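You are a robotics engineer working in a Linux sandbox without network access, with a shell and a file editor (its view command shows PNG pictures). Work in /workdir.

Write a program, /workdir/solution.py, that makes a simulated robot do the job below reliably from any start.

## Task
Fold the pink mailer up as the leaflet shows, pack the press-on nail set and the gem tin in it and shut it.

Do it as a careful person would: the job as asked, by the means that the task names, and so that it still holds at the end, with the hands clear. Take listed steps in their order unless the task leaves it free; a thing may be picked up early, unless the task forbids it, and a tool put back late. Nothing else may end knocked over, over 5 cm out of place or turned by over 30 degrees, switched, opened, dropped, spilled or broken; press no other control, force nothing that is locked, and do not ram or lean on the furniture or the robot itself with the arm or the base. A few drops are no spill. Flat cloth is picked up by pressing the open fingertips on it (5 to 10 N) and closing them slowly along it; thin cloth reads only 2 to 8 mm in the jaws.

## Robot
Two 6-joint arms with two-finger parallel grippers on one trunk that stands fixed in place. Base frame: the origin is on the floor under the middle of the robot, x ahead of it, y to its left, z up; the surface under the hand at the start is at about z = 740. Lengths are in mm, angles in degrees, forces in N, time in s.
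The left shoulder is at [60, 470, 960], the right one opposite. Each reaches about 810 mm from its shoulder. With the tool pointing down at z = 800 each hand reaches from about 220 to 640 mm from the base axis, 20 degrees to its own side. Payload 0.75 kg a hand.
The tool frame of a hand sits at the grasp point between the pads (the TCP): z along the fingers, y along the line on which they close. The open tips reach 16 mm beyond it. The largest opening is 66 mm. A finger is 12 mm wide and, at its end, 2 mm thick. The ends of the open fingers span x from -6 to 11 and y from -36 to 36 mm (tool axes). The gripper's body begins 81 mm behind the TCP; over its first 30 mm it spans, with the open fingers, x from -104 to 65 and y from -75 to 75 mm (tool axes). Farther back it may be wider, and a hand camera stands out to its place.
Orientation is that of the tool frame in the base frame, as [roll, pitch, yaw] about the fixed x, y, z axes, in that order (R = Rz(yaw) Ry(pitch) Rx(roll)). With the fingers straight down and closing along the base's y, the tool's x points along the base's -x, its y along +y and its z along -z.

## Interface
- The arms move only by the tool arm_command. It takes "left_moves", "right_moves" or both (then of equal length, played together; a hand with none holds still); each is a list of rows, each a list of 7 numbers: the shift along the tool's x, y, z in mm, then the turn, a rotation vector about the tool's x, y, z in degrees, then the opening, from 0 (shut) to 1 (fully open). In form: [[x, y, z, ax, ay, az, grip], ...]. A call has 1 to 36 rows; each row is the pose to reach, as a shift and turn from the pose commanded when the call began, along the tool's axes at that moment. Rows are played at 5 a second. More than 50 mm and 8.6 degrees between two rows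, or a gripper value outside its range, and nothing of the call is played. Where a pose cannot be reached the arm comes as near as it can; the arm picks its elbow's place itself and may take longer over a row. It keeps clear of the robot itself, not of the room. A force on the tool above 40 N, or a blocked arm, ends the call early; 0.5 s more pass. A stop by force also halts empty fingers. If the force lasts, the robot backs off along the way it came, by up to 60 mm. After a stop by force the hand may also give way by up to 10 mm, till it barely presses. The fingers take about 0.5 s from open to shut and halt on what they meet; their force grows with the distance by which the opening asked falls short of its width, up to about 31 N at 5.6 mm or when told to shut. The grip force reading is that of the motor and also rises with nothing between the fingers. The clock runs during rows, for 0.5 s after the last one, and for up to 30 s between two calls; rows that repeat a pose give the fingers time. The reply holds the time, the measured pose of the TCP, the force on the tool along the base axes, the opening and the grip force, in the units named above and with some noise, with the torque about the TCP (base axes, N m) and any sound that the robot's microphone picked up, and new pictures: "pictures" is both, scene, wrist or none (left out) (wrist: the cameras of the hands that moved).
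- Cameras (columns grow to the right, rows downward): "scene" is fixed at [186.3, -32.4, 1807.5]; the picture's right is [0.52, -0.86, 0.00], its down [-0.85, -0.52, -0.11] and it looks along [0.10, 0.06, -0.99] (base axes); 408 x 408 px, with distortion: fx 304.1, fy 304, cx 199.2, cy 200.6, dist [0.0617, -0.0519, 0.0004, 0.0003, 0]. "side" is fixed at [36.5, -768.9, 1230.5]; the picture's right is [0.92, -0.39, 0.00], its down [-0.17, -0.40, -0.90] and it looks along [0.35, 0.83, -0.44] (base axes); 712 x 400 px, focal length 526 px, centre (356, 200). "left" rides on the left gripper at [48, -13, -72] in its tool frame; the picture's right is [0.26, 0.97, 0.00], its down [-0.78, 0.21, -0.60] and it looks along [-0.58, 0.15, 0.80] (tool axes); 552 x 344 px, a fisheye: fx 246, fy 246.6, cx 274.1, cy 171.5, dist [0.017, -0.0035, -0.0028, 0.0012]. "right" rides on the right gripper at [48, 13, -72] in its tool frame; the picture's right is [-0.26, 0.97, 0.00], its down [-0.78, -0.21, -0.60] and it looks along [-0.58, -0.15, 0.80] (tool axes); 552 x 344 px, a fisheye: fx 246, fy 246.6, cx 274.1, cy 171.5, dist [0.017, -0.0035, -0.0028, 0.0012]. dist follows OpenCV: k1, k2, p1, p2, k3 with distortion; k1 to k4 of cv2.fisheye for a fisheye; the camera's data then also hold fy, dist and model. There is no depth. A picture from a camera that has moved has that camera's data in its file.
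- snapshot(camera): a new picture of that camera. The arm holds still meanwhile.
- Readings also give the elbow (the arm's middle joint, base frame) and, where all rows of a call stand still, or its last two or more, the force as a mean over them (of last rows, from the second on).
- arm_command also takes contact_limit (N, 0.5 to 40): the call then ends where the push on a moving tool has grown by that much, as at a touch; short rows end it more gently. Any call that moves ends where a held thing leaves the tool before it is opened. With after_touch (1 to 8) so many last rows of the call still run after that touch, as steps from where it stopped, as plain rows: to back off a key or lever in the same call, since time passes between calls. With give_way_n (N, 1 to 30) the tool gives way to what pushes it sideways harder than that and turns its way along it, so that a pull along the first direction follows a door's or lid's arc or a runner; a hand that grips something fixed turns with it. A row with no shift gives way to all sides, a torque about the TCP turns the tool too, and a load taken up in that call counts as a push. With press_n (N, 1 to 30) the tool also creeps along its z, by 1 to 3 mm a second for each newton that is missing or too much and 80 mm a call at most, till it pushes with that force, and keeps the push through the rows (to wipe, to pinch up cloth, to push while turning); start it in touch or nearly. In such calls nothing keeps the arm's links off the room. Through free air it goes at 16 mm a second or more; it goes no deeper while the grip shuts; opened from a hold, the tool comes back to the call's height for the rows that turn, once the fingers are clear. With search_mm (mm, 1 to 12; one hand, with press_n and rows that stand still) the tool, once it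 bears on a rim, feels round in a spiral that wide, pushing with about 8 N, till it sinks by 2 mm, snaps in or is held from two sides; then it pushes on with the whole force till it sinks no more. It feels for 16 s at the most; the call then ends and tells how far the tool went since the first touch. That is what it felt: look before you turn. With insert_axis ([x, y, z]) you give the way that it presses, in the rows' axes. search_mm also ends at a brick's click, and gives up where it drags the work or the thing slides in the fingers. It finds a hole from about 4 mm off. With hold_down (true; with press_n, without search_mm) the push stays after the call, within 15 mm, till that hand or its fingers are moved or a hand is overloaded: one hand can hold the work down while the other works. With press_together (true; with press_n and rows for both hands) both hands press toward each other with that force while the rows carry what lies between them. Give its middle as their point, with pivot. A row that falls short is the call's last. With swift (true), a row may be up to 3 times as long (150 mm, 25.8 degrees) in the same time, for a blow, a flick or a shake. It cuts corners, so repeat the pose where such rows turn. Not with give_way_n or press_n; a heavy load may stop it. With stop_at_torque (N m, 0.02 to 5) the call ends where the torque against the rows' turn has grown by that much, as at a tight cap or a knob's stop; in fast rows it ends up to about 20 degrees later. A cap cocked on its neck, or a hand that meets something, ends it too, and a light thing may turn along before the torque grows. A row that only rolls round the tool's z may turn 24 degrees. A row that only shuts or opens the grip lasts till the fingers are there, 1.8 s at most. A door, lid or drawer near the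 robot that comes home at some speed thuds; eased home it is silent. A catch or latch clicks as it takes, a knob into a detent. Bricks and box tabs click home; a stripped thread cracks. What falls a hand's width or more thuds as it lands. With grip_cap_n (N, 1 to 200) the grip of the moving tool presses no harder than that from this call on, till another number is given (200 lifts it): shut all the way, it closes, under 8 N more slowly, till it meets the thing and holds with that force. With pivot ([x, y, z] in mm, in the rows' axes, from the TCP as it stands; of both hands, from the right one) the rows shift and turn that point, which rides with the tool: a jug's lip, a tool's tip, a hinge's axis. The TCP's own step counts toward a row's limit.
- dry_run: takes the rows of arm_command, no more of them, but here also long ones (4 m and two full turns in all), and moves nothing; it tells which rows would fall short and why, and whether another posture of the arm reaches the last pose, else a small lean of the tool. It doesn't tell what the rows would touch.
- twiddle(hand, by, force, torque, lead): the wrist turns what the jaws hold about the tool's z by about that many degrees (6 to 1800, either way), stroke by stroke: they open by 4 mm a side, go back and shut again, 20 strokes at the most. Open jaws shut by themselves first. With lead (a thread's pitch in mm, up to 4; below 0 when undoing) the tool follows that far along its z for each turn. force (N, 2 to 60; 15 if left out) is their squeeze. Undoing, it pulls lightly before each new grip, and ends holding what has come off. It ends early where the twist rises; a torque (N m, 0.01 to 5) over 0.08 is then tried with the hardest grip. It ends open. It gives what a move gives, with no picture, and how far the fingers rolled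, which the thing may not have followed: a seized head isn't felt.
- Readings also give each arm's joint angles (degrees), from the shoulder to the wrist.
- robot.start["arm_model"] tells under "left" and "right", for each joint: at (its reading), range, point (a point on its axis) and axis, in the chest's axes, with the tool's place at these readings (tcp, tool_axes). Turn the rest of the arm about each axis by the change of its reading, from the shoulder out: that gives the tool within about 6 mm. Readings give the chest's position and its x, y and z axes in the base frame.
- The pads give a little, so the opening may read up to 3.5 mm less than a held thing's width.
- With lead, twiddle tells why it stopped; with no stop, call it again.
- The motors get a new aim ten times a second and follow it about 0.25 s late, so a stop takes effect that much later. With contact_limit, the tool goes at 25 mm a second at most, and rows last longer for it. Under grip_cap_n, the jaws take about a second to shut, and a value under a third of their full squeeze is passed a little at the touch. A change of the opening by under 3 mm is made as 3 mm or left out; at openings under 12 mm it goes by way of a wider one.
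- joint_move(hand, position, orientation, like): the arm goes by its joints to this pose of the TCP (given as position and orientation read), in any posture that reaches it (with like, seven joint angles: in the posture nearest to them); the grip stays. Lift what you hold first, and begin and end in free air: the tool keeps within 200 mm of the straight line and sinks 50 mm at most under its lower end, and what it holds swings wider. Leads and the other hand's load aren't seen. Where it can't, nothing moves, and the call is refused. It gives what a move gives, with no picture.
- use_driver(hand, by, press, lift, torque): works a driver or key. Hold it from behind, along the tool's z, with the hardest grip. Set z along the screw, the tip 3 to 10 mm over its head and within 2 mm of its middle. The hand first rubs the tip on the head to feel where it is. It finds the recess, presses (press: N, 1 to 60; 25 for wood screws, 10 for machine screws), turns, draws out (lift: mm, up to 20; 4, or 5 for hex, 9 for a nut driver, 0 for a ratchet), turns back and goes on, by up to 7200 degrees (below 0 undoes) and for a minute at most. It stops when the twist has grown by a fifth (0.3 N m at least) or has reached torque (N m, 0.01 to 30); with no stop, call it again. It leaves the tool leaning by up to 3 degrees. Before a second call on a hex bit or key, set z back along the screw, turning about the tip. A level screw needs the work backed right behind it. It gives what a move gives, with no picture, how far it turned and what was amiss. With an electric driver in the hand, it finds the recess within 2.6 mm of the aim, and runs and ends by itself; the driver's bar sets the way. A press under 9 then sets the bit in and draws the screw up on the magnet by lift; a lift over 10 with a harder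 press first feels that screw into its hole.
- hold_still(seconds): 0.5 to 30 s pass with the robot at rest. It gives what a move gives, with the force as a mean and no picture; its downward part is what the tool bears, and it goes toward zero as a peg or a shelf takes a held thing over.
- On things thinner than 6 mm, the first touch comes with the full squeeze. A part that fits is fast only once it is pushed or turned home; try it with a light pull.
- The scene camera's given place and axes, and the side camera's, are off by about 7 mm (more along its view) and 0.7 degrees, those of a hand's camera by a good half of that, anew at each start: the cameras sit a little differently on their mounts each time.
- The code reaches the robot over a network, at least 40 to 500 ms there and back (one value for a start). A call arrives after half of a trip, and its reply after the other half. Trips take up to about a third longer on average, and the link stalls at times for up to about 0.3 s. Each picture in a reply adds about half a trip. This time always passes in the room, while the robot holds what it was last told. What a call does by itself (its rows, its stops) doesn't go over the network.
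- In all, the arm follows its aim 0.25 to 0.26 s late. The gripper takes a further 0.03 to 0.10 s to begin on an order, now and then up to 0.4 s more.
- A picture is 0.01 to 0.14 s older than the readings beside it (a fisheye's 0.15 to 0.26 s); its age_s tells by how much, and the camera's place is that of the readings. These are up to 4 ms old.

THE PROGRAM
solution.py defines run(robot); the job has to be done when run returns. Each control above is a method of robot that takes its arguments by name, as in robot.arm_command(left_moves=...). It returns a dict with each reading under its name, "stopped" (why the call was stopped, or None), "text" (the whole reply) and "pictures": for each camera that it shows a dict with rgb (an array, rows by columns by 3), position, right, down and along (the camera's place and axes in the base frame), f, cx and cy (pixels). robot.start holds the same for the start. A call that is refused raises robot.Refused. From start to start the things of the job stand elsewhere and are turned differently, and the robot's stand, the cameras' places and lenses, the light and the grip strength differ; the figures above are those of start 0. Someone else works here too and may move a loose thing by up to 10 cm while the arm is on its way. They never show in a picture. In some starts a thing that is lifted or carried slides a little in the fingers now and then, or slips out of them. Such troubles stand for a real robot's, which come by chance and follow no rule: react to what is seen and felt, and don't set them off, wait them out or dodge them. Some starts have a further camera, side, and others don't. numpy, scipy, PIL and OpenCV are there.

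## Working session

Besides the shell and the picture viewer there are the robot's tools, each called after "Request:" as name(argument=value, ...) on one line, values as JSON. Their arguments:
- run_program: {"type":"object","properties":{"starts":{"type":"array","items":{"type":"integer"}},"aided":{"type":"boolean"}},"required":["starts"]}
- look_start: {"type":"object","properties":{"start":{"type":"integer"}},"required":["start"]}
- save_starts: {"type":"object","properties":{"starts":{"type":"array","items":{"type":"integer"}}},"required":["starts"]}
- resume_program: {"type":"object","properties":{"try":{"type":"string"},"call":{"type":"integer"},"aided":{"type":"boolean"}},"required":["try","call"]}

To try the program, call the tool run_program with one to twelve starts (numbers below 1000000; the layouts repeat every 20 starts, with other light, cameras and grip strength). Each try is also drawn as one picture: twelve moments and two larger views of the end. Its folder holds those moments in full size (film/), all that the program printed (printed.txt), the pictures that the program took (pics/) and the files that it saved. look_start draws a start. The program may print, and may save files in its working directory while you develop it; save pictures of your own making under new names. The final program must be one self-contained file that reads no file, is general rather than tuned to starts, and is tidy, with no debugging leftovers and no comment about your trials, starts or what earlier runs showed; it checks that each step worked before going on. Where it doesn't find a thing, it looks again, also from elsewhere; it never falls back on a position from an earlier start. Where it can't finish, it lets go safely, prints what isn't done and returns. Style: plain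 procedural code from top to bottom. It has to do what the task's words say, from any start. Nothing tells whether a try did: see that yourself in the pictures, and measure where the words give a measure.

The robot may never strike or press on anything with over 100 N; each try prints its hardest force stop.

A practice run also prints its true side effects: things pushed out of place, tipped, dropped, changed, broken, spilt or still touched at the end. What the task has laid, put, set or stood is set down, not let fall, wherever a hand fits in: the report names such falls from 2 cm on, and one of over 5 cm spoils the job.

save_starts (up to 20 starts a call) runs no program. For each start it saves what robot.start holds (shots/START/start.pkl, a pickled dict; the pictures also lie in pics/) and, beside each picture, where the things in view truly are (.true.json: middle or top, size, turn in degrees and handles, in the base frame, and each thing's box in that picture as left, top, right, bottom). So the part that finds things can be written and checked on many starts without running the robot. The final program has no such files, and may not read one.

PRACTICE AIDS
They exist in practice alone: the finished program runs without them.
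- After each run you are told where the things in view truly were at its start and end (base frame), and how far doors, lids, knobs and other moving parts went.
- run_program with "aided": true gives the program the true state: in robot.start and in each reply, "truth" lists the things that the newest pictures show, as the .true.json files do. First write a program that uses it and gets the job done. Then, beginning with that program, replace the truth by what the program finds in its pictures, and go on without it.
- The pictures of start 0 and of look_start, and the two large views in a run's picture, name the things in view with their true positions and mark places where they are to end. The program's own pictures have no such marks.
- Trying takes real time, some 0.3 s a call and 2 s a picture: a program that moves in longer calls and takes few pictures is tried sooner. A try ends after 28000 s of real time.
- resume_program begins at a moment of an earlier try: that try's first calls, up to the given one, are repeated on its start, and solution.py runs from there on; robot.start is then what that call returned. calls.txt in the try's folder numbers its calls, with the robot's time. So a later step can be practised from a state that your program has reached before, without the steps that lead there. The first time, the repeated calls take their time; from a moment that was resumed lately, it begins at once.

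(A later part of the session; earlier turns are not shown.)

```bash
cd /workdir && cat src/f_fold.py src/g_run.py dev.py x1.py mk tools.py
```

```text
# ---------------------------------------------------------------- holding the mailer down

def hold(hand, aim, push, height=110):
    travel(hand, shifted(aim, z=22), height)
    move(hand, [aim, dict(aim, force=V(0, 0, -push))], 10)


def release(hand, out=0, up=60):
    aim = S['aim'][hand]
    move(hand, [slowly(shifted(aim), 4), shifted(aim, z=15), shifted(aim, 0, out * SIDE[hand], up)], 20)


def hold_card(hand, x, y, R, push):
    hold(hand, at((x, y * SIDE[hand], 4), R), push)


def hold_flap(hand):
    hold_card(hand, -22, 136, lean(hand, 42, 0), 22)


def over_wall(hand, tilt):
    return Ry(-10) @ lean(hand, tilt, 180)


def on_wall(hand, z, gap):
    """Both fingers laid across the top of the side wall, or of its ears."""
    R = lean(hand, 61, 82, 82)
    return at(V(0, 85 * SIDE[hand], z) - R @ V(9.3, 0, -15), R, gap)


def catch_edge(hand, edge, push, lift, attempt, height):
    """Sets a fingertip on the table beside an edge, presses its pad on the edge and starts it upward."""
    out = 7 + 2 * attempt
    travel(hand, edge(0, out=out, up=14), height)
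    move(hand, [edge(0, out=out, up=-3)], 4)
    level = tip_height(hand) - 1
    against(hand, [dict(edge(0, push=push, up=level - 2), rows=6, stuck=True),
                   slowly(edge(0, push=push, up=level + 4, lift=lift), 9)], 6, 0.5)
    return level


# ---------------------------------------------------------------- the front and the back wall

def lever_up(hand, attempt):
    """Lifts the blank by its front edge about the back crease."""
    def edge(angle, out=0, push=0, up=0, lift=0):
        p = V(51.5, 30 * SIDE[hand], 1.5 + up) + Ry(angle) @ V(-162.5 - out, 0, -0.5)
        return at(p, Ry(-9) @ lean(hand, 0, -90), 66, Ry(angle) @ V(push, 0, lift), (-1, 0, 0))

    push = 10 + attempt
    level = catch_edge(hand, edge, push, 1.5, attempt, 60)
    against(hand, [edge(angle, 0, push, level, 1.5) for angle in [*range(3, 30, 2), *range(32, 54, 3)]], 9, 0.5)
    against(hand, [edge(44, 0, 4), edge(36, 0, 2), edge(28), edge(22, 20), edge(28, 25)], 12, 0.5)


def behind_lid(hand, back, front=0, off=0, push=0, reach=170):
    """Shut fingers behind the lid, reach from the back crease; front turns it all about the front crease."""
    total = front + back
    depth = ramp(total, (10, 24), (50, 16), (90, 10), (120, 5), (135, 1)) + off
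    p, normal = on('back', {'back': back}, (51.5 + reach, SIDE[hand] * ramp(total, (100, 58), (130, 50)), -depth))
    crease = PANELS['front'][1]
    R = lean(hand, ramp(total, (20, 57), (60, 62), (100, 62), (135, 30)), 90, ramp(total, (50, 90), (120, 102)))
    return at(crease + Ry(-front) @ (p - crease), R, 0, Ry(-front) @ normal * push)


def get_behind_lid(hand):
    aim = behind_lid(hand, fold('back') + 0.6 * fold('lid') - 0.07 * fold('back'), off=4)
    travel(hand, shifted(aim, y=85 * SIDE[hand]), 100)
    move(hand, [aim], 15)


def leave_lid(hand, aims):
    move(hand, aims + [shifted(aims[-1], y=100 * SIDE[hand])], 25)


def behind_front(hand, angle, push=0, force=0, out=0):
    """The near fingertip's pad behind the front wall."""
    back = ramp(angle, (50, 12), (140, 10))
    R, t = frames({'front': angle})['front']
    edge = R @ V(-111, SIDE[hand] * ramp(angle, (50, 30), (110, 45)), 0) + t
    down = Ry(-back) @ V(0, 0, -1) if angle < 90 - back else R[:, 0]
    return at(edge + down * ramp(angle, (30, 7.5), (60, 13.5), (150, 13.5), (158, 11.5)) - V(out, 0, 0),
              Ry(-back) @ lean(hand, ramp(angle, (40, 0), (110, 22)), -90), ramp(angle, (110, 66), (140, 40)),
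              R @ V(push, 0, force), (-1, 0, 0))


def push_front(hand, top):
    """Bends the front wall to top and lets it spring back."""
    first = max(10, fold('front') - 4)
    travel(hand, behind_front(hand, first, out=14), 110)
    forces = (10, 1), (14, 3), (140, 3.5), (146, 4), (152, 8), (164, 10)
    aims = [behind_front(hand, angle, ramp(angle, (25, 6), (55, 0)), ramp(angle, *forces) if top > 120 else 1)
            for angle in sweep(first, top, 4)]
    against(hand, [slowly(aims[0], 5), *aims[1:]], 6, 0.5)
    last = behind_front(hand, 76, out=12)
    against(hand, [behind_front(hand, angle) for angle in sweep(top - 12, 80, 10)] + [last, shifted(last, z=50)], 15, 0.5)


def overbend_back(hand, top):
    """Bends the back wall over the floor, the fingers moving down the lid toward the crease."""
    def push(angle):
        reach = ramp(angle, (110, 170), (120, 160), (128, 120), (134, 85), (138, 68), (146, 64))
        aim = behind_lid(hand, angle, push=max(160 / reach, ramp(angle, (138, 0), (146, 9), (153, 12), (160, 13))),
                         reach=reach)
        return dict(aim, force=aim['force'] - Rz(fold('yaw')) @ V(2 * (angle > 140), 0, 0))

    get_behind_lid(hand)
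    move(hand, [push(angle) for angle in [*sweep(fold('back'), 110, 7), 120, 128, 134, 138]], 17)
    move(hand, [push(angle) for angle in (146, 153, top, top)], 6)
    leave_lid(hand, [behind_lid(hand, angle, reach=reach) for angle, reach in
                     ((150, 64), (138, 68), (128, 120), (118, 160), (100, 170), (75, 170))])


def start_creases(lid_hand):
    """Bends both cross creases a little, so that a finger gets under the lid and under the front wall."""
    front_hand = OTHER[lid_hand]
    for attempt in attempts(lambda: fold('back') > 10, 'the back crease does not bend'):
        hold_card(lid_hand, 78, 30, lean(lid_hand, 28, 0), 22)
        look(front_hand)
        lever_up(front_hand, attempt)
        release(lid_hand, 60)
        look(*HANDS, back=16, front=0)
    for attempt in attempts(lambda: fold('front') > 8, 'the front crease does not bend'):
        hold_card(front_hand, -78, 30, lean(front_hand, 25, 165), 20)
        look(lid_hand)
        back, top = fold('back'), 58 + 6 * attempt
        get_behind_lid(lid_hand)
        move(lid_hand, [behind_lid(lid_hand, back, angle, push=1) for angle in sweep(4, top, 4)], 20)
        leave_lid(lid_hand, [behind_lid(lid_hand, back, angle) for angle in sweep(top - 8, 6, 8)])
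        release(front_hand, 60)
        look(*HANDS, back=18, front=14)


def raise_front(hand):
    hold_card(OTHER[hand], 15, 32, lean(OTHER[hand], 30, 0), 22)
    look(hand)
    for attempt in attempts(lambda: fold('front') > 82, 'the front wall does not stay up'):
        push_front(hand, 164 + 2 * attempt)
        look(hand, front=90, left_front_ear=-38, right_front_ear=-38)
    release(OTHER[hand], 60, 100)


def raise_back(hand):
    holder = OTHER[hand]
    hold_card(holder, -8, 30, Ry(-8) @ lean(holder, 22, 180), 20)
    look(hand)
    for _ in attempts(lambda: fold('back') > 33, 'the back wall does not rise'):
        get_behind_lid(hand)
        move(hand, [behind_lid(hand, angle, push=1) for angle in sweep(fold('back'), 106, 6)], 20)
        leave_lid(hand, [behind_lid(hand, angle) for angle in sweep(96, 36, 8)])
        look(hand, back=44, lid=3)
    release(holder, 0, 100)
    hold_flap(holder)
    look(hand)
    for attempt in attempts(lambda: fold('back') > 82, 'the back wall does not stay up'):
        overbend_back(hand, 160 + 3 * attempt)
        look(hand, back=92, front=82, left_back_ear=-32, right_back_ear=-32)
    release(holder, 60)


def stand_upright(hand):
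    """Nudges the front and the back wall to where they stand square."""
    for attempt in attempts(lambda: fold('back') > 86, 'the back wall does not stand square'):
        if attempt < 2:
            get_behind_lid(hand)
            move(hand, [behind_lid(hand, angle, push=0.5) for angle in sweep(fold('back'), 104 + 5 * attempt, 5)], 20)
            leave_lid(hand, [behind_lid(hand, angle) for angle in (96, 88, 80)])
        look(hand, back=91)
    for attempt in attempts(lambda: fold('front') > 86, 'the front wall does not stand square'):
        push_front(hand, 96 + 5 * attempt)
        look(hand, front=92)


# ---------------------------------------------------------------- the ears and the side walls

def behind_ear(hand, wall, angle, off=0, push=1.1):
    """Shut fingers on the outside of an ear."""
    bends = -40, -15, 0, 30, 60, 90, 120, 165
    if wall == 'back':
        R = lean(hand, 57, 180, ramp(angle, (0, 100), (60, 86), (165, 72)))
        x, y, depth = 79.5, ramp(angle, (0, 111), (60, 122)), np.interp(angle, bends, (46, 22, 13, 7, 5, 3, 4, 5))
    else:
        R = lean(hand, ramp(angle, (-40, 48), (0, 55)), 180, ramp(angle, (0, 102), (60, 96), (120, 95), (165, 106)))
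        x, y = -79.5, ramp(angle, (-40, 119), (0, 113), (60, 122))
        depth = np.interp(angle, bends, (38, 23, 17, 8, 6, 3, 5, 5))
    name = f'{hand} {wall} ear'
    p, normal = on(name, {wall: fold(wall), name: angle}, (x, y * SIDE[hand], -depth - off))
    return at(p, R, 0, normal * push)


def fold_ears(hand):
    hold_flap(OTHER[hand])
    look(hand)
    for wall in ('back', 'front'):
        name = f'{hand} {wall} ear'
        for _ in attempts(lambda: fold(name) > 65, f'the {name} does not stay in'):
            first = max(-40, fold(name) - 3)
            start = behind_ear(hand, wall, first, 8, 0)
            travel(hand, backed(start, 45), 90)
            move(hand, [start], 15)
            move(hand, [behind_ear(hand, wall, angle) for angle in sweep(first, 165, 9)])
            aims = [behind_ear(hand, wall, angle, push=0) for angle in range(155, 70, -15)]
            move(hand, aims + [backed(aims[-1], 60)])
            look(hand, **{name: 89, wall: 78})


def lift_flap(hand, attempt):
    """Picks a side flap off the table and bends it up, so that it stays raised."""
    s = SIDE[hand]

    def edge(angle, out=0, push=0, up=0, lift=0, deep=0, gap=66):
        c, n = cs(angle)
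        p = (ramp(angle, (40, -24), (80, -12)), s * (88.3 + (123.7 + out) * c - 0.16 * deep), 1 + (123.7 + out) * n + up - deep)
        return at(p, Ry(-ramp(angle, (30, 0), (70, 10))) @ lean(hand, 9, 180), gap,
                  V(0, -s * c, -n) * push + V(0, -s * n, c) * lift, (0, s, 0))

    push = 8 + attempt
    level = catch_edge(hand, edge, push, 1, attempt, 90)
    against(hand, [edge(angle, 0, push, level, 1) for angle in range(4, 43, 3)], 9, 0.5)
    against(hand, [edge(36, 0, 3), edge(28), edge(20, 6), edge(13, 10, deep=16, gap=50)], 12, 0.5)
    against(hand, [edge(angle, lift=1.2, deep=16, gap=50) for angle in range(13, 86, 6)], 15, 0.5)
    move(hand, [edge(angle, deep=16, gap=50) for angle in (75, 60, 45, 32)]
         + [edge(32, 10, gap=50), edge(32, 10, deep=-70, gap=50)])


def roll_over(hand):
    """Stands the raised flap up, folds it over the ears and pinches its inner wall against the outer one."""
    s = SIDE[hand]
    outer, top, inner = (f'{hand} {name}' for name in ('outer wall', 'wall top', 'inner wall'))

    def behind(angle, push=1, out=0):
        c, n = cs(angle)
        p = V(-2, s * (88.3 + 124 * c), 124 * n) + Rx(-12 * s) @ V(0, s * (13 + out), -24)
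        return at(p, over_wall(hand, 12), 0, V(0, -s * n, c) * push)

    def upon(bend):
        folds = {outer: 91, top: min(bend, 88), inner: max(0, bend - 88)}
        p, normal = on(inner, folds, (-2, s * 190.1, -ramp(bend, (0, 7), (40, 3), (90, 1), (130, 0))))
        gap = bend * 50 / 60 if bend < 60 else min(66, 90 - s * p[1] + ramp(bend, (90, 10), (130, 4)))
        return at(p, over_wall(hand, ramp(bend, (0, 12), (60, 5), (110, 5), (170, 0))), gap, 1.5 * normal, (0, -s, 0))

    def pinch(y, z, gap):
        return at((2, s * y, z), over_wall(hand, 0), gap, finger=(0, -s, 0))

    first = min(45, fold(outer))
    travel(hand, behind(first, 0, 10), 135)
    move(hand, [behind(angle) for angle in sweep(first, 90, 9)])
    move(hand, [upon(bend) for bend in (10, 20, 30, 40, 50, 60, 75, 90, 100, 110, 120)]
         + [pinch(48, 35, 45), pinch(52, 9, 39)], 10)
    move(hand, [slowly(pinch(90 - gap, 10, gap), 2) for gap in (32, 25, 18, 12, 7, 7)])
    move(hand, [slowly(pinch(72, 10, 28), 4), pinch(72, 90, 28), pinch(190, 110, 28)])


def fold_side(hand, other_done):
    """Makes one double side wall and presses its tab home."""
    holder = OTHER[hand]
    outer, top, inner = (f'{hand} {name}' for name in ('outer wall', 'wall top', 'inner wall'))
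    hold_card(holder, 0, 28, over_wall(holder, 17), 20)
    look(hand)
    for attempt in attempts(lambda: fold(outer) > 25, f'the {hand} flap does not rise'):
        lift_flap(hand, attempt)
        look(hand, **{outer: 40, top: 5})
    release(holder, 0, 130)
    look(hand)
    hold(holder, *((on_wall(holder, 61.5, 40), 10) if other_done else (on_wall(holder, 57, 62), 7)), 120)
    look(hand)
    for _ in attempts(lambda: fold(top) + fold(inner) > 150, f'the {hand} wall does not stay folded'):
        roll_over(hand)
        look(hand, **{outer: 90, top: 88, inner: 90})
    for attempt in attempts(lambda: S['clicks'] > other_done, f'the {hand} tab does not click home'):
        hold(hand, on_wall(hand, 61.5, 40), 12 + 4 * attempt, 120)
        release(hand, 60, 50)
    release(holder, 60, 50)
    look(*HANDS, **{outer: 90, top: 92, inner: 87})


# ---------------------------------------------------------------- the lid

def flank_on(name, folds, point, overhang, R, off):
    """Where the near fingertip is when its finger lies behind a panel that reaches overhang up the finger."""
    p, normal = on(name, folds, (*point, 0))
    which = -np.sign(R[0, 1])
    depth = max(normal @ R @ V(x, y, -up) for up in (0, overhang) for y in (0, which * (4 + 0.375 * up))
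                for x in (-5 - 0.49 * up, 5 + 0.29 * up))
    return p - normal * (depth + off), normal


def bend_against_lid(hand, bend, top, away):
    """Folds a flap of the lid to top, closing the fingers on it and the lid, and lets it spring back."""
    start = bend(0, off=8)
    travel(hand, backed(start, away), 120)
    move(hand, [start], 15)
    against(hand, [bend(angle, True) for angle in [*sweep(0, top, 11), top]], 10, 0.95)
    last = bend(0.5 * top, off=12)
    against(hand, [bend(angle) for angle in sweep(top - 18, 0.53 * top, 18)] + [last, backed(last, away + 10)], 20, 0.95)


def fold_tuck(hand):
    holder = OTHER[hand]

    def bend(angle, pushing=False, off=0):
        back = ramp(angle, (0, 5), (30, 26), (60, 38), (90, 34), (135, 12))
        reach = ramp(angle, (40, 35), (90, 40))
        R = Ry(-back) @ lean(hand, ramp(angle, (0, 36), (50, 15), (90, 15), (135, 30)), 90)
        p, normal = flank_on('tuck', dict(UPRIGHT, tuck=angle), (210 + reach, -22 * SIDE[hand]), (53 - reach) * 1.25, R, off)
        p[0] -= pushing * ramp(angle, (0, 0), (20, 6), (60, 6), (100, 0))
        gap = np.clip((55 - p[0]) / cs(back)[0], 0, 66) * ramp(angle, (30, 0), (70, 1))
        return at(p, R, gap, pushing * normal * ramp(angle, (0, 1), (10, 5), (110, 5), (130, 2)), (-1, 0, 0))

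    pinch = at((51.5, 48 * SIDE[holder], 124), lean(holder, 72, -90), 40)
    travel(holder, backed(pinch, 110), 120)
    move(holder, [pinch, slowly(dict(pinch, gap=0), 5)], 15)
    look(hand)
    for attempt in attempts(lambda: fold('tuck') > 62, 'the tuck flap does not stay folded'):
        bend_against_lid(hand, bend, 135 + 4 * attempt, 50)
        move(hand, [shifted(S['aim'][hand], y=190 * SIDE[hand])])
        look(hand, tuck=74, lid=0)
    move(holder, [slowly(pinch, 3), backed(pinch, 140)], 20)
    look(*HANDS)


def fold_wing(hand):
    holder, name = OTHER[hand], hand + ' wing'

    def bend(angle, pushing=False, off=0):
        heading = ramp(angle, (0, 88), (30, 68), (60, 60), (90, 64), (130, 84))
        reach = ramp(angle, (40, 31), (120, 37))
        R = lean(hand, 58, -90, heading)
        p, normal = flank_on(name, {**UPRIGHT, name: angle}, (155.7, SIDE[hand] * (77 + reach)), (50 - reach) * 1.15, R, off)
        p[0] -= pushing * ramp(angle, (0, 0), (20, 5), (60, 4), (100, 0))
        gap = np.clip((55 - p[0]) / cs(heading)[1], 0, 66) * ramp(angle, (30, 0), (70, 1))
        return at(p, R, gap, pushing * normal * ramp(angle, (0, 1), (10, 3), (110, 3), (130, 0)), (-1, 0, 0))

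    R = lean(holder, 58, -90)
    rest = at(V(-14, 87 * SIDE[holder], 61.5) - R @ V(-10.9, 0, -12), R, 44)
    travel(holder, shifted(rest, 0, 80 * SIDE[holder], 25), 90)
    hold(holder, rest, 18, 0)
    look(hand)
    for attempt in attempts(lambda: fold(name) > 78, f'the {name} does not stay folded'):
        bend_against_lid(hand, bend, 158 + 3 * attempt, 80)
        look(hand, **{name: 86, 'lid': 0})
    release(holder, 100, 40)
    look(*HANDS)


def shut(hand):
    """Takes the lid's front edge between the fingertips, leads the tuck flap in and presses the lid down."""
    holder = OTHER[hand]

    def lead(lid, tuck, off=0, wider=0, push=0):
        folds = dict(UPRIGHT, lid=lid, tuck=tuck)
        back = Ry(-ramp(lid, (0, 10), (66, 28)))
        across, down, along = back[:, 0], -back[:, 2], frames(folds)['lid'][0][:, 0]
        near, edge = on('tuck', folds, (239, 0, -1 - off))[0], on('lid', folds, (210, 0, 0))[0]
        far = edge + along * ((near - edge) @ down) / (along @ down)
        gap = max((far - near) @ across, (edge - near) @ across) + off
        return at(near + across * gap, back @ lean(hand, ramp(lid, (0, 25), (40, 12)), 90), min(66, gap + wider),
                  (0, 0, -push), (1, 0, 0))

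    def press(lid, push):
        p, normal = on('lid', dict(UPRIGHT, lid=lid), (186.7, 0, -1))
        return at(p, Ry(-28) @ lean(hand, 12, 90), 66, normal * push, (1, 0, 0))

    hold(holder, at((-5, 87.5 * SIDE[holder], 63), lean(holder, 40, 0)), 15, 90)
    look(hand)
    start = lead(0, fold('tuck'), off=8)
    travel(hand, backed(start, 45), 200)
    move(hand, [start], 15)
    move(hand, [lead(lid, tuck, push=ramp(lid, (0, 2), (5, 5), (20, 1))) for lid, tuck in
                ((0, 80), (5, 92), (12, 104), (18, 110), (25, 113), (35, 113), (45, 113), (53, 113), (60, 112), (66, 110))], 8)
    move(hand, [slowly(lead(66, 110, wider=40, push=1), 4), press(70, 1.5), press(76, 1.5), press(82, 1.5),
                press(90, 3), slowly(press(91, 10), 4)], 7)
    release(hand, 60)
    release(holder, 60)
    look(*HANDS, lid=90, tuck=90, left_wing=90, right_wing=90)


# ---------------------------------------------------------------- the job

def attempts(done, complaint):
    """Counts the attempts at a step till done() holds."""
    for attempt in range(TRIES):
        if done():
            return
        yield attempt
    if not done():
        raise Unfinished(complaint)




# ================================================================ development harness
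import pickle, copy, glob, traceback, time
np.set_printoptions(precision=1, suppress=True, linewidth=200)
D = {'n': 0, 'log': [], 'T': {}, 'marks': []}
def log(*a):
    with open('log.txt', 'a') as f: print(*a, file=f)
def fm(v, d=0): return '(' + ' '.join('%.*f' % (d, x) for x in v) + ')'
TN = {'front': 'front wall', 'back': 'back wall', 'lid': 'lid', 'tuck': 'tuck flap'}
def tname(n): return 'pink mailer ' + TN.get(n, n.replace('wing', 'lid wing'))
def short(n): return ''.join(w[0] for w in n.split()) + ('i' if 'wing' in n else '')
def state(): return copy.deepcopy({k: v for k, v in S.items() if k not in ('robot', 'reply')})
class Spy:
    def __init__(s, robot): s.r = robot; s.start = robot.start; s.Refused = robot.Refused
    def __getattr__(s, name):
        def f(**kw):
            r = getattr(s.r, name)(**kw); D['n'] += 1
            for t in r.get('truth') or []: D['T'][t['name']] = t
            D['log'].append((name, dict(n=D['n'], S=state(), kw=kw), r))
            if r.get('stopped'): log(D['n'], 'STOP', r['stopped'][:110])
            for l in r['text'].split('\n'):
                if 'out of reach' in l: log(D['n'], 'SHORT', l[:10], l[58:130]); break
                if 'heard' in l: log(D['n'], l)
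            return r
        return f
def truth_line():
    T = D['T']; f = S['fit']; m = T.get('pink mailer')
    if not m: return fm([f['x'], f['y'], f['yaw']]) + ' ' + ' '.join('%s=%.0f' % (short(n), f[n]) for n in S['bent'])
    o = fm([f['x'], f['y'], f['yaw']]) + 'e' + fm([f['x'] - m['centre'][0], f['y'] - m['centre'][1], f['yaw'] - m['yaw'] - 90], 1) + (' TILT%d' % m['tilt'] if m['tilt'] else '')
    for n in PANELS:
        t = T.get(tname(n))
        if t and (abs(t['now'] - f.get(n, 0)) > 3 or n in D.get('show', ())): o += ' %s=%.0f/%.0f' % (short(n), f.get(n, 0), t['now'])
    return o
def wrap(name, after):
    inner = globals()[name]
    def f(*a, **k):
        r = inner(*a, **k); after(r, *a, **k); return r
    globals()[name] = f
def _measure(r, views, expected):
    D['show'] = list(expected); log(D['n'], 'see' if r else 'LOST', ''.join(v['camera'][0] for v in views), truth_line(), 'd%.2f' % doubt(views, S['fit']))
def _learn(r, view):
    if not r or D.get('verbose'): log(D['n'], 'learn', view['camera'], r)
def _cal(r, *a):
    log(D['n'], 'cal', truth_line(), *[c[0] + fm(errors(S['fit'], c)[:6 if c == 'scene' else 18], 1) for c in ('scene',) + HANDS])
wrap('measure', _measure); wrap('learn', _learn); wrap('calibrate', _cal)
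def mark(tag):
    D['marks'].append((tag, D['n'], state())); log(D['n'], '##', tag, 't=%.0f' % S['reply']['time'])
def restore(robot, run, n):
    d = pickle.load(open(glob.glob('/workdir/runs/%s/marks.pkl' % run)[0], 'rb'))
    S.update([m for m in d if m[1] == n][-1][2]); S['robot'] = robot; S['reply'] = robot.start; D['n'] = n
real_run = globals().get('run')
def run(robot):
    spy = Spy(robot); D['log'].append(('start', dict(n=0), robot.start))
    for t in robot.start.get('truth') or []: D['T'][t['name']] = t
    try: (globals().get('main') or real_run)(spy)
    except Exception: log(traceback.format_exc()[-900:])
    pickle.dump(D['log'], open('log.pkl', 'wb')); pickle.dump(D['marks'], open('marks.pkl', 'wb'))
def main(robot):
    begin(robot); D['verbose']=0
    calibrate(FIRST_VIEWS); mark('cal1')
    hand, pose = choose_workplace(); log(hand, pose)
    for item in ('nail set','gem tin'):
        make_room(item); t=[t for k,t in D['T'].items() if item in k][0]; log(item,t['centre'],t['yaw'])
    look(*HANDS); mark('room')
    drag(pose); mark('dragged')
    calibrate(CLOSE_VIEWS); look(*HANDS); mark('cal2')
#!/bin/sh
cat src/*.py dev.py $1 > solution.py
import pickle, json, numpy as np, cv2
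from PIL import Image
def load(s): return pickle.load(open(f'/workdir/shots/{s}/start.pkl','rb'))
def truth(s):
    import glob
    T={}
    for f in glob.glob(f'/workdir/shots/{s}/pics/*.true.json'):
        for t in json.load(open(f))['things']: T[t['name']]=t
    return T
def project(p, X):
    X=np.asarray(X,float); R=np.array([p['right'],p['down'],p['along']]); q=(X-np.array(p['position']))@R.T
    fx=p['f']; fy=p.get('fy',fx); m=p.get('model')
    if m=='fisheye':
        r=np.hypot(q[...,0],q[...,1]); th=np.arctan2(r,q[...,2]); k=p['dist']; t2=th*th
        s=th*(1+t2*(k[0]+t2*(k[1]+t2*(k[2]+t2*k[3]))))/np.maximum(r,1e-9)
        x,y=q[...,0]*s,q[...,1]*s
    else:
        x,y=q[...,0]/q[...,2],q[...,1]/q[...,2]
        if m=='radial':
            k1,k2,p1,p2,k3=p['dist']; r2=x*x+y*y; g=1+r2*(k1+r2*(k2+r2*k3))
            x,y=x*g+2*p1*x*y+p2*(r2+2*x*x), y*g+p1*(r2+2*y*y)+2*p2*x*y
    return np.stack([fx*x+p['cx'],fy*y+p['cy']],-1)
def rays(p,uv):
    uv=np.asarray(uv,float); fx=p['f']; fy=p.get('fy',fx); m=p.get('model')
    x=(uv[...,0]-p['cx'])/fx; y=(uv[...,1]-p['cy'])/fy
    if m=='fisheye':
        d=np.hypot(x,y); th=d.copy(); k=p['dist']
        for _ in range(8): t2=th*th; th=d/(1+t2*(k[0]+t2*(k[1]+t2*(k[2]+t2*k[3]))))
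        s=np.sin(th)/np.maximum(d,1e-9); v=np.stack([x*s,y*s,np.cos(th)],-1)
    else:
        if m=='radial':
            k1,k2,p1,p2,k3=p['dist']; x0,y0=x,y
            for _ in range(8):
                r2=x*x+y*y; g=1+r2*(k1+r2*(k2+r2*k3))
                x,y=(x0-2*p1*x*y-p2*(r2+2*x*x))/g,(y0-p1*(r2+2*y*y)-2*p2*x*y)/g
        v=np.stack([x,y,np.ones_like(x)],-1); v/=np.linalg.norm(v,axis=-1,keepdims=True)
    return v@np.array([p['right'],p['down'],p['along']])
def onplane(p,uv,z=740):
    d=rays(p,uv); o=np.array(p['position']); return o+d*((z-o[2])/d[...,2])[...,None]
def rect(p,xr,yr,z=742,res=1.0,M=None):
    xs=np.arange(xr[1],xr[0],-res); ys=np.arange(yr[1],yr[0],-res)
    X=np.stack(list(np.meshgrid(xs,ys,indexing='ij'))+[np.full((len(xs),len(ys)),z,float)],-1)
    if M is not None: X=X@M[0].T+M[1]
    uv=project(p,X).astype(np.float32)
    return cv2.remap(p['rgb'],uv[...,0],uv[...,1],cv2.INTER_CUBIC)
def mframe(T):
    m=T['pink mailer']; a=np.radians(m['yaw']+90)
    if 'pink mailer left inner wall' in T and 'pink mailer right inner wall' in T:
        v=np.array(T['pink mailer left inner wall']['handles'][0])-np.array(T['pink mailer right inner wall']['handles'][0]); a=np.arctan2(v[1],v[0])-np.pi/2
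    return np.array([[np.cos(a),-np.sin(a),0],[np.sin(a),np.cos(a),0],[0,0,1]]), np.array([m['centre'][0],m['centre'][1],0.])
def sheet(ims,cols,fn,scale=1):
    ims=[cv2.resize(i,None,fx=scale,fy=scale,interpolation=cv2.INTER_CUBIC if scale>1 else cv2.INTER_AREA) if scale!=1 else i for i in ims]
    h=max(i.shape[0] for i in ims); w=max(i.shape[1] for i in ims); rows=(len(ims)+cols-1)//cols
    o=np.zeros((rows*h,cols*w,3),np.uint8)
    for k,i in enumerate(ims): o[k//cols*h:k//cols*h+i.shape[0],k%cols*w:k%cols*w+i.shape[1]]=i[...,:3]
    Image.fromarray(o).save(fn)
import glob
def rundir(n): return glob.glob('/workdir/runs/%03d_*'%n)[0]
def rlog(n): return pickle.load(open(rundir(n)+'/log.pkl','rb'))
def pics(n,cams=None):
    return [(i,c,p) for i,(tag,cmd,r) in enumerate(rlog(n)) for c,p in r.get('pictures',{}).items() if cams is None or c in cams]
def lab(im,t):
    im=np.ascontiguousarray(im).copy(); cv2.putText(im,str(t),(4,16),0,0.55,(0,0,0),3); cv2.putText(im,str(t),(4,16),0,0.55,(255,255,0),1); return im
```

Request:
run_program(starts=[7,13,5,11], aided=true)

```text
start 7: the program ran to its end; ended at 232 s after 104 calls; force stops 0; side effects: none; picture: runs/047_start7/film.png
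truly, at the start (base frame, mm): pink mailer middle [437.0, 182.0, 741.0], turned -65.0 degrees; press-on nail set middle [338.0, -193.0, 748.0], turned -10.0 degrees; pink mailer inside top [440.0, 184.0, 743.0], turned -65.0 degrees; gem tin middle [360.0, 405.0, 748.0], turned -90.0 degrees; pink mailer left inner wall middle [358.0, 347.0, 741.0], turned to -0.0 degrees (shut 90.0, open 0.0); pink mailer left wall top middle [372.0, 318.0, 741.0], turned to -0.0 degrees (shut 90.0, open 0.0); pink mailer left outer wall middle [386.0, 288.0, 741.0], turned to -0.0 degrees (shut 90.0, open 0.0); pink mailer left front ear middle [319.0, 245.0, 741.0], turned to -0.0 degrees (shut 90.0, open 0.0); pink mailer left back ear middle [462.0, 313.0, 741.0], turned to 0.0 degrees (shut 90.0, open 0.0); pink mailer right front ear middle [411.0, 51.0, 741.0], turned to -0.0 degrees (shut 90.0, open 0.0); pink mailer front wall middle [364.0, 147.0, 741.0], turned to 0.0 degrees (shut 90.0, open 0.0); pink mailer left lid wing middle [539.0, 340.0, 741.0], turned to 0.0 degrees (shut 90.0, open 0.0); pink mailer right outer wall middle [488.0, 75.0, 741.0], turned to -0.0 degrees (shut 90.0, open 0.0); pink mailer right wall top middle [502.0, 46.0, 741.0], turned to -0.0 degrees (shut 90.0, open 0.0); pink mailer back wall middle [510.0, 217.0, 741.0], turned to -0.0 degrees (shut 90.0, open 0.0); pink mailer right inner wall middle [515.0, 17.0, 741.0], turned to -0.0 degrees (shut 90.0, open 0.0)
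truly, at the end (base frame, mm): pink mailer middle [399.0, -2.0, 742.0], turned -88.0 degrees; press-on nail set middle [336.0, -340.0, 748.0], turned -11.0 degrees; pink mailer inside top [403.0, -2.0, 743.0], turned -88.0 degrees; gem tin middle [360.0, 405.0, 748.0], turned -90.0 degrees; pink mailer left inner wall middle [393.0, 181.0, 741.0], turned to 0.1 degrees (shut 90.0, open 0.0); pink mailer right inner wall middle [404.0, -185.0, 742.0], turned to 0.0 degrees (shut 90.0, open 0.0); pink mailer left wall top middle [394.0, 149.0, 742.0], turned to -0.1 degrees (shut 90.0, open 0.0); pink mailer right wall top middle [403.0, -153.0, 742.0], turned to -0.0 degrees (shut 90.0, open 0.0); pink mailer left outer wall middle [395.0, 116.0, 742.0], turned to 0.0 degrees (shut 90.0, open 0.0); pink mailer right outer wall middle [402.0, -120.0, 742.0], turned to 0.0 degrees (shut 90.0, open 0.0); pink mailer right front ear middle [322.0, -112.0, 742.0], turned to 0.0 degrees (shut 90.0, open 0.0); pink mailer left back ear middle [475.0, 108.0, 742.0], turned to 0.0 degrees (shut 90.0, open 0.0); pink mailer left front ear middle [316.0, 103.0, 742.0], turned to 0.0 degrees (shut 90.0, open 0.0); pink mailer right back ear middle [481.0, -107.0, 742.0], turned to 0.0 degrees (shut 90.0, open 0.0); pink mailer left lid wing middle [556.0, 102.0, 742.0], turned to 0.0 degrees (shut 90.0, open 0.0); pink mailer right lid wing middle [562.0, -95.0, 742.0], turned to 0.0 degrees (shut 90.0, open 0.0)
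truly, parts that move: pink mailer left inner wall turns from 90 (shut) to 0 (open) degrees: -0 at the start, -0 to 0.3 on the way, 0.1 at the end; pink mailer left wall top turns from 90 (shut) to 0 (open) degrees: -0 at the start, -0.1 to 0.1 on the way, -0.1 at the end; pink mailer left outer wall turns from 90 (shut) to 0 (open) degrees: -0 at the start, -0 to -0 on the way, 0 at the end; pink mailer left front ear turns from 90 (shut) to 0 (open) degrees: -0 at the start, -0 to -0 on the way, 0 at the end; pink mailer left back ear turns from 90 (shut) to 0 (open) degrees: 0 at the start, 0 to 0 on the way, 0 at the end; pink mailer right front ear turns from 90 (shut) to 0 (open) degrees: -0 at the start, -0 to -0 on the way, 0 at the end; pink mailer front wall turns from 90 (shut) to 0 (open) degrees: 0 at the start, 0 to 0 on the way, 0 at the end; pink mailer left lid wing turns from 90 (shut) to 0 (open) degrees: 0 at the start, 0 to 0 on the way, 0 at the end

start 13: the program ran to its end; ended at 225 s after 104 calls; force stops 0; side effects: none; picture: runs/047_start13/film.png
truly, at the start (base frame, mm): pink mailer middle [343.0, 93.0, 741.0], turned -115.0 degrees; press-on nail set middle [286.0, -244.0, 748.0], turned -100.0 degrees; pink mailer inside top [347.0, 92.0, 743.0], turned -115.0 degrees; gem tin middle [284.0, 370.0, 748.0], turned -77.0 degrees; pink mailer left inner wall middle [421.0, 259.0, 741.0], turned to -0.0 degrees (shut 90.0, open 0.0); pink mailer left wall top middle [408.0, 230.0, 741.0], turned to -0.0 degrees (shut 90.0, open 0.0); pink mailer right outer wall middle [293.0, -13.0, 741.0], turned to -0.0 degrees (shut 90.0, open 0.0); pink mailer right wall top middle [279.0, -43.0, 741.0], turned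 to -0.0 degrees (shut 90.0, open 0.0); pink mailer right inner wall middle [265.0, -72.0, 741.0], turned to -0.0 degrees (shut 90.0, open 0.0); pink mailer right front ear middle [225.0, 30.0, 741.0], turned to -0.0 degrees (shut 90.0, open 0.0); pink mailer left outer wall middle [394.0, 200.0, 741.0], turned to -0.0 degrees (shut 90.0, open 0.0); pink mailer right back ear middle [369.0, -38.0, 741.0], turned to 0.0 degrees (shut 90.0, open 0.0); pink mailer left front ear middle [317.0, 225.0, 741.0], turned to -0.0 degrees (shut 90.0, open 0.0); purple towel middle [568.0, 564.0, 763.0], its own corners [[490.0, 628.0, 743.0], [562.0, 511.0, 742.0], [679.0, 507.0, 743.0], [534.0, 646.0, 751.0]], 25% lying open; pink mailer front wall middle [270.0, 128.0, 741.0], turned to 0.0 degrees (shut 90.0, open 0.0); pink mailer back wall middle [417.0, 59.0, 741.0], turned to -0.0 degrees (shut 90.0, open 0.0)
truly, at the end (base frame, mm): pink mailer middle [360.0, 31.0, 742.0], turned -91.0 degrees; press-on nail set middle [310.0, -338.0, 748.0], turned -101.0 degrees; pink mailer inside top [364.0, 31.0, 743.0], turned -91.0 degrees; gem tin middle [284.0, 370.0, 748.0], turned -77.0 degrees; pink mailer left inner wall middle [363.0, 214.0, 741.0], turned to 0.0 degrees (shut 90.0, open 0.0); pink mailer right inner wall middle [358.0, -152.0, 742.0], turned to 0.0 degrees (shut 90.0, open 0.0); pink mailer left wall top middle [362.0, 182.0, 742.0], turned to -0.0 degrees (shut 90.0, open 0.0); pink mailer right wall top middle [358.0, -120.0, 742.0], turned to -0.0 degrees (shut 90.0, open 0.0); pink mailer left outer wall middle [362.0, 149.0, 742.0], turned to 0.0 degrees (shut 90.0, open 0.0); pink mailer right outer wall middle [359.0, -87.0, 742.0], turned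 to 0.0 degrees (shut 90.0, open 0.0); pink mailer left front ear middle [282.0, 139.0, 742.0], turned to 0.0 degrees (shut 90.0, open 0.0); pink mailer left back ear middle [441.0, 137.0, 742.0], turned to 0.0 degrees (shut 90.0, open 0.0); pink mailer right front ear middle [279.0, -75.0, 742.0], turned to 0.0 degrees (shut 90.0, open 0.0); pink mailer right back ear middle [438.0, -78.0, 742.0], turned to 0.0 degrees (shut 90.0, open 0.0); pink mailer left lid wing middle [522.0, 127.0, 742.0], turned to 0.0 degrees (shut 90.0, open 0.0); pink mailer right lid wing middle [519.0, -70.0, 742.0], turned to 0.0 degrees (shut 90.0, open 0.0)
truly, parts that move: pink mailer left inner wall turns from 90 (shut) to 0 (open) degrees: -0 at the start, -0 to -0 on the way, 0 at the end; pink mailer left wall top turns from 90 (shut) to 0 (open) degrees: -0 at the start, -0 to -0 on the way, -0 at the end; pink mailer right outer wall turns from 90 (shut) to 0 (open) degrees: -0 at the start, -0 to -0 on the way, 0 at the end; pink mailer right wall top turns from 90 (shut) to 0 (open) degrees: -0 at the start, -0 to -0 on the way, -0 at the end; pink mailer right inner wall turns from 90 (shut) to 0 (open) degrees: -0 at the start, -0 to -0 on the way, 0 at the end; pink mailer right front ear turns from 90 (shut) to 0 (open) degrees: -0 at the start, -0 to -0 on the way, 0 at the end; pink mailer left outer wall turns from 90 (shut) to 0 (open) degrees: -0 at the start, -0 to -0 on the way, 0 at the end; pink mailer right back ear turns from 90 (shut) to 0 (open) degrees: 0 at the start, 0 to 0 on the way, 0 at the end

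start 5: the program ran to its end; ended at 136 s after 69 calls; force stops 0; side effects: none; picture: runs/047_start5/film.png
truly, at the start (base frame, mm): pink mailer middle [382.0, -37.0, 741.0], turned -143.0 degrees; press-on nail set middle [324.0, -354.0, 748.0], turned 29.0 degrees; pink mailer inside top [385.0, -40.0, 743.0], turned -143.0 degrees; gem tin middle [337.0, 281.0, 748.0], turned -107.0 degrees; pink mailer front wall middle [333.0, 27.0, 741.0], turned to 0.0 degrees (shut 90.0, open 0.0); pink mailer left front ear middle [420.0, 91.0, 741.0], turned to -0.0 degrees (shut 90.0, open 0.0); pink mailer left outer wall middle [476.0, 34.0, 741.0], turned to -0.0 degrees (shut 90.0, open 0.0); pink mailer right front ear middle [248.0, -38.0, 741.0], turned to -0.0 degrees (shut 90.0, open 0.0); pink mailer right lid wing middle [401.0, -225.0, 741.0], turned to 0.0 degrees (shut 90.0, open 0.0); pink mailer right back ear middle [345.0, -165.0, 741.0], turned to 0.0 degrees (shut 90.0, open 0.0); pink mailer left wall top middle [502.0, 54.0, 741.0], turned to -0.0 degrees (shut 90.0, open 0.0); pink mailer left inner wall middle [528.0, 73.0, 741.0], turned to -0.0 degrees (shut 90.0, open 0.0); pink mailer right outer wall middle [288.0, -108.0, 741.0], turned to -0.0 degrees (shut 90.0, open 0.0); pink mailer lid middle [479.0, -165.0, 741.0], turned to -0.0 degrees (shut 90.0, open 0.0); pink mailer back wall middle [431.0, -102.0, 741.0], turned to -0.0 degrees (shut 90.0, open 0.0); pink mailer right wall top middle [262.0, -128.0, 741.0], turned to -0.0 degrees (shut 90.0, open 0.0)
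truly, at the end (base frame, mm): pink mailer middle [382.0, -37.0, 741.0], turned -143.0 degrees; press-on nail set middle [324.0, -354.0, 748.0], turned 29.0 degrees; pink mailer inside top [385.0, -40.0, 743.0], turned -143.0 degrees; gem tin middle [337.0, 281.0, 748.0], turned -107.0 degrees; pink mailer right front ear middle [248.0, -38.0, 741.0], turned to -0.0 degrees (shut 90.0, open 0.0); pink mailer right inner wall middle [236.0, -147.0, 741.0], turned to -0.0 degrees (shut 90.0, open 0.0)
truly, parts that move: pink mailer front wall turns from 90 (shut) to 0 (open) degrees: 0 at the start, 0 to 0 on the way, 0 at the end; pink mailer left front ear turns from 90 (shut) to 0 (open) degrees: -0 at the start, -0 to -0 on the way, -0 at the end; pink mailer left outer wall turns from 90 (shut) to 0 (open) degrees: -0 at the start, -0 to -0 on the way, -0 at the end; pink mailer right front ear turns from 90 (shut) to 0 (open) degrees: -0 at the start, -0 to -0 on the way, -0 at the end; pink mailer right lid wing turns from 90 (shut) to 0 (open) degrees: 0 at the start, 0 to 0 on the way, 0 at the end; pink mailer right back ear turns from 90 (shut) to 0 (open) degrees: 0 at the start, 0 to 0 on the way, 0 at the end; pink mailer left wall top turns from 90 (shut) to 0 (open) degrees: -0 at the start, -0 to -0 on the way, -0 at the end; pink mailer left inner wall turns from 90 (shut) to 0 (open) degrees: -0 at the start, -0 to -0 on the way, -0 at the end

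start 11: the program ran to its end; ended at 173 s after 81 calls; force stops 0; side effects: none; picture: runs/047_start11/film.png
truly, at the start (base frame, mm): pink mailer middle [355.0, -54.0, 741.0], turned -56.0 degrees; press-on nail set middle [300.0, -265.0, 748.0], turned 140.0 degrees; pink mailer inside top [358.0, -52.0, 743.0], turned -56.0 degrees; gem tin middle [278.0, 295.0, 748.0], turned -71.0 degrees; pink mailer left back ear middle [361.0, 79.0, 741.0], turned to 0.0 degrees (shut 90.0, open 0.0); pink mailer left inner wall middle [252.0, 97.0, 741.0], turned to -0.0 degrees (shut 90.0, open 0.0); pink mailer left wall top middle [270.0, 70.0, 741.0], turned to -0.0 degrees (shut 90.0, open 0.0); pink mailer left outer wall middle [289.0, 43.0, 741.0], turned to -0.0 degrees (shut 90.0, open 0.0); pink mailer left lid wing middle [433.0, 117.0, 741.0], turned to 0.0 degrees (shut 90.0, open 0.0); pink mailer right front ear middle [349.0, -188.0, 741.0], turned to -0.0 degrees (shut 90.0, open 0.0); pink mailer right outer wall middle [421.0, -152.0, 741.0], turned to -0.0 degrees (shut 90.0, open 0.0); pink mailer right wall top middle [440.0, -179.0, 741.0], turned to -0.0 degrees (shut 90.0, open 0.0); pink mailer right inner wall middle [458.0, -206.0, 741.0], turned to -0.0 degrees (shut 90.0, open 0.0); pink mailer back wall middle [422.0, -9.0, 741.0], turned to -0.0 degrees (shut 90.0, open 0.0); pink mailer left front ear middle [229.0, -10.0, 741.0], turned to -0.0 degrees (shut 90.0, open 0.0); pink mailer front wall middle [288.0, -100.0, 741.0], turned to 0.0 degrees (shut 90.0, open 0.0)
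truly, at the end (base frame, mm): pink mailer middle [345.0, -7.0, 742.0], turned -75.0 degrees; press-on nail set middle [316.0, -350.0, 748.0], turned 137.0 degrees; pink mailer inside top [349.0, -6.0, 743.0], turned -75.0 degrees; gem tin middle [278.0, 295.0, 748.0], turned -71.0 degrees; pink mailer right inner wall middle [393.0, -184.0, 742.0], turned to 0.0 degrees (shut 90.0, open 0.0); pink mailer right wall top middle [384.0, -153.0, 742.0], turned to -0.0 degrees (shut 90.0, open 0.0); pink mailer left inner wall middle [298.0, 169.0, 741.0], turned to 0.0 degrees (shut 90.0, open 0.0); pink mailer right outer wall middle [376.0, -121.0, 742.0], turned to 0.0 degrees (shut 90.0, open 0.0); pink mailer left back ear middle [394.0, 117.0, 742.0], turned to 0.0 degrees (shut 90.0, open 0.0); pink mailer left wall top middle [306.0, 138.0, 742.0], turned to -0.0 degrees (shut 90.0, open 0.0); pink mailer left lid wing middle [475.0, 130.0, 742.0], turned to 0.0 degrees (shut 90.0, open 0.0); pink mailer right front ear middle [296.0, -132.0, 742.0], turned to 0.0 degrees (shut 90.0, open 0.0); pink mailer left outer wall middle [314.0, 107.0, 742.0], turned to 0.0 degrees (shut 90.0, open 0.0); pink mailer right back ear middle [450.0, -90.0, 742.0], turned to 0.0 degrees (shut 90.0, open 0.0); pink mailer left front ear middle [240.0, 76.0, 742.0], turned to 0.0 degrees (shut 90.0, open 0.0); pink mailer back wall middle [424.0, 14.0, 741.0], turned to -0.0 degrees (shut 90.0, open 0.0)
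truly, parts that move: pink mailer left back ear turns from 90 (shut) to 0 (open) degrees: 0 at the start, 0 to 0 on the way, 0 at the end; pink mailer left inner wall turns from 90 (shut) to 0 (open) degrees: -0 at the start, -0 to -0 on the way, 0 at the end; pink mailer left wall top turns from 90 (shut) to 0 (open) degrees: -0 at the start, -0 to -0 on the way, -0 at the end; pink mailer left outer wall turns from 90 (shut) to 0 (open) degrees: -0 at the start, -0 to -0 on the way, 0 at the end; pink mailer left lid wing turns from 90 (shut) to 0 (open) degrees: 0 at the start, 0 to 0 on the way, 0 at the end; pink mailer right front ear turns from 90 (shut) to 0 (open) degrees: -0 at the start, -0 to -0 on the way, 0 at the end; pink mailer right outer wall turns from 90 (shut) to 0 (open) degrees: -0 at the start, -0 to -0 on the way, 0 at the end; pink mailer right wall top turns from 90 (shut) to 0 (open) degrees: -0 at the start, -0 to -0 on the way, -0 at the end
```

```bash
cd /workdir && for s in 7 13 5 11; do echo "== $s"; cat runs/047_start$s/log.txt; done
```

```text
== 7
26 cal (433 186 26)e(-3.7 3.8 0.7) s(0.1 -0.2 0.4 -0.9 -0.1 -1.0) l(-0.1 0.3 0.2 1.8 1.6 2.7 -0.2 -0.1 0.2 -0.8 -0.4 0.1 0.3 -0.1 -0.0 -2.2 0.9 1.7) r(-0.3 -0.1 -0.1 -2.8 -2.3 -1.6 0.0 0.0 0.2 1.2 0.4 0.0 -0.0 0.2 -0.1 0.9 0.4 -1.6)
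26 ## cal1 t=58
left [385.   0.   0.]
nail set [336.0, -340.0, 748.0] -11.0
gem tin [360.0, 405.0, 748.0] -90.0
43 see slr (433 186 26)e(-4.0 3.7 0.8) d0.01
43 ## room t=83
50 see slr (416 42 10)e(-2.9 4.2 -0.1) d0.01
56 see slr (399 5 3)e(-1.9 3.7 -0.1) d0.01
62 see slr (397 2 2)e(-2.5 4.0 0.1) d0.01
62 ## dragged t=131
100 cal (398 1 2)e(-0.9 2.8 0.1) s(0.1 -0.1 0.5 -0.2 0.3 -1.5) l(-0.1 0.3 0.2 1.9 0.8 3.2 0.1 0.3 0.2 -1.1 0.3 -1.2 0.4 -0.1 -0.1 -1.9 0.8 1.5) r(-0.4 -0.1 -0.1 -3.2 -3.0 -0.4 0.0 0.2 0.3 1.2 -0.0 -0.4 -0.2 -0.0 -0.0 0.8 0.4 -1.8)
104 see slr (398 1 2)e(-1.0 2.7 0.1) d0.01
104 ## cal2 t=232
== 13
25 cal (340 93 -25)e(-2.8 -0.1 -0.2) s(0.2 -0.6 -0.2 -4.0 -1.3 3.3) l(0.1 -0.0 0.0 0.9 -0.4 -0.1 -0.3 -0.0 -0.0 -1.0 0.9 0.2 0.6 -0.3 0.3 -0.1 -0.5 -4.1) r(-0.0 -0.1 -0.1 0.2 2.4 2.4 0.5 -0.3 -0.1 -0.6 -0.7 -1.7 -0.5 -0.1 0.0 2.8 -0.1 -0.5)
25 ## cal1 t=58
left [365.  30.   4.]
nail set [310.0, -338.0, 748.0] -101.0
gem tin [284.0, 370.0, 748.0] -77.0
50 see slr (340 93 -25)e(-2.6 -0.2 -0.2) d0.01
50 ## room t=87
56 see slr (351 35 -5)e(-3.6 -0.3 0.2) d0.01
62 see slr (357 31 -1)e(-3.1 -0.3 0.4) d0.01
62 ## dragged t=119
100 cal (360 31 -1)e(0.1 0.3 0.3) s(0.2 -0.7 -0.1 -5.6 -1.5 3.8) l(0.1 0.0 0.1 1.8 -0.2 1.0 -0.2 0.2 0.1 -1.6 1.5 -0.3 0.2 -0.1 -0.1 0.1 -0.3 -4.8) r(0.1 -0.1 -0.1 -0.0 1.6 4.4 0.2 -0.1 -0.1 -0.6 -1.4 -0.8 -0.9 -0.1 0.1 3.2 -0.5 -1.0)
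104 see slr (360 31 -1)e(-0.2 0.3 0.3) d0.01
104 ## cal2 t=224
== 5
26 cal (385 -35 -53)e(3.4 1.6 -0.2) s(-0.1 -0.4 -0.1 -1.9 0.5 3.3) l(0.0 0.1 0.1 0.5 -2.2 0.2 0.1 -0.0 -0.1 0.2 -0.0 -0.0 0.4 0.2 -0.0 -1.4 -1.2 0.4) r(-0.1 0.2 0.1 5.2 -0.3 -5.3 -0.3 0.3 0.0 0.5 -0.2 1.6 -0.6 -0.1 -0.0 0.6 0.5 -3.1)
26 ## cal1 t=60
left [385.   0.   0.]
nail set [324.0, -354.0, 748.0] 29.0
gem tin [337.0, 281.0, 748.0] -107.0
39 see slr (386 -35 -53)e(3.7 1.8 -0.1) d0.02
39 ## room t=72
40 SHORT left hand  row 6 (row 6: joint 2 at its end (1 is at the shoulder); short by 4.0 mm
41 SHORT left hand  row 2 (row 2: the arm is stretched; short by 7.0 mm and 0.0 degrees)
42 SHORT left hand  row 17 (row 17: joint 6 at its end (1 is at the shoulder); short by 3.0 
45 see slr (385 -35 -53)e(3.0 1.9 -0.1) d0.00
46 SHORT right hand  row 21 (row 21: the arm would meet the robot's body; short by 25.0 mm a
47 SHORT right hand  row 1 (row 1: the arm would meet the robot's body; short by 7.0 mm and 
51 see slr (385 -35 -53)e(3.0 1.9 -0.2) d0.01
52 SHORT right hand  row 20 (row 20: the arm would meet the robot's body; short by 12.0 mm a
53 SHORT right hand  row 1 (row 1: the arm would meet the robot's body; short by 6.0 mm and 
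57 see slr (385 -35 -53)e(3.1 1.6 -0.2) d0.02
58 SHORT right hand  row 20 (row 20: the arm would meet the robot's body; short by 9.0 mm an
59 SHORT right hand  row 1 (row 1: the arm would meet the robot's body; short by 6.0 mm and 
63 see slr (385 -36 -53)e(3.4 1.5 -0.1) d0.02
65 SHORT right hand  row 19 (row 19: the arm would meet the robot's body; short by 9.0 mm an
69 see slr (385 -36 -53)e(3.5 1.5 -0.1) d0.02
Traceback (most recent call last):
  File "solution.py", line 1251, in run
    try: (globals().get('main') or real_run)(spy)
         ~~~~~~~~~~~~~~~~~~~~~~~~~~~~~~~~~~~^^^^^
  File "solution.py", line 1261, in main
    drag(pose); mark('dragged')
    ~~~~^^^^^^
  File "solution.py", line 677, in drag
    raise Unfinished('the mailer cannot be brought within reach')
<run_path>.Unfinished: the mailer cannot be brought within reach

== 11
26 cal (351 -51 34)e(-3.8 2.9 0.3) s(-0.1 0.3 0.2 1.6 0.5 0.8) l(-0.1 0.1 0.1 2.9 -1.0 3.4 -0.5 -0.3 0.1 -0.9 1.0 -1.1 -0.5 -0.3 0.4 2.1 0.1 -3.5) r(-0.0 -0.0 -0.1 4.9 -1.6 0.2 0.4 0.2 0.0 0.4 -0.6 -0.1 -0.9 0.1 -0.4 4.3 1.1 -1.7)
26 ## cal1 t=60
right [385.   0.   0.]
nail set [316.0, -350.0, 748.0] 137.0
gem tin [278.0, 295.0, 748.0] -71.0
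51 see slr (351 -51 34)e(-4.1 2.8 0.4) d0.01
51 ## room t=93
57 see slr (350 -25 23)e(-3.8 2.9 -0.0) d0.02
63 see slr (343 -12 19)e(-4.3 3.6 0.2) d0.02
69 see slr (339 -6 17)e(-4.3 2.8 0.2) d0.02
75 see slr (340 -5 16)e(-4.2 3.6 0.1) d0.02
81 see slr (341 -4 15)e(-3.9 3.0 0.3) d0.02
Traceback (most recent call last):
  File "solution.py", line 1251, in run
    try: (globals().get('main') or real_run)(spy)
         ~~~~~~~~~~~~~~~~~~~~~~~~~~~~~~~~~~~^^^^^
  File "solution.py", line 1261, in main
    drag(pose); mark('dragged')
    ~~~~^^^^^^
  File "solution.py", line 677, in drag
    raise Unfinished('the mailer cannot be brought within reach')
<run_path>.Unfinished: the mailer cannot be brought within reach
```

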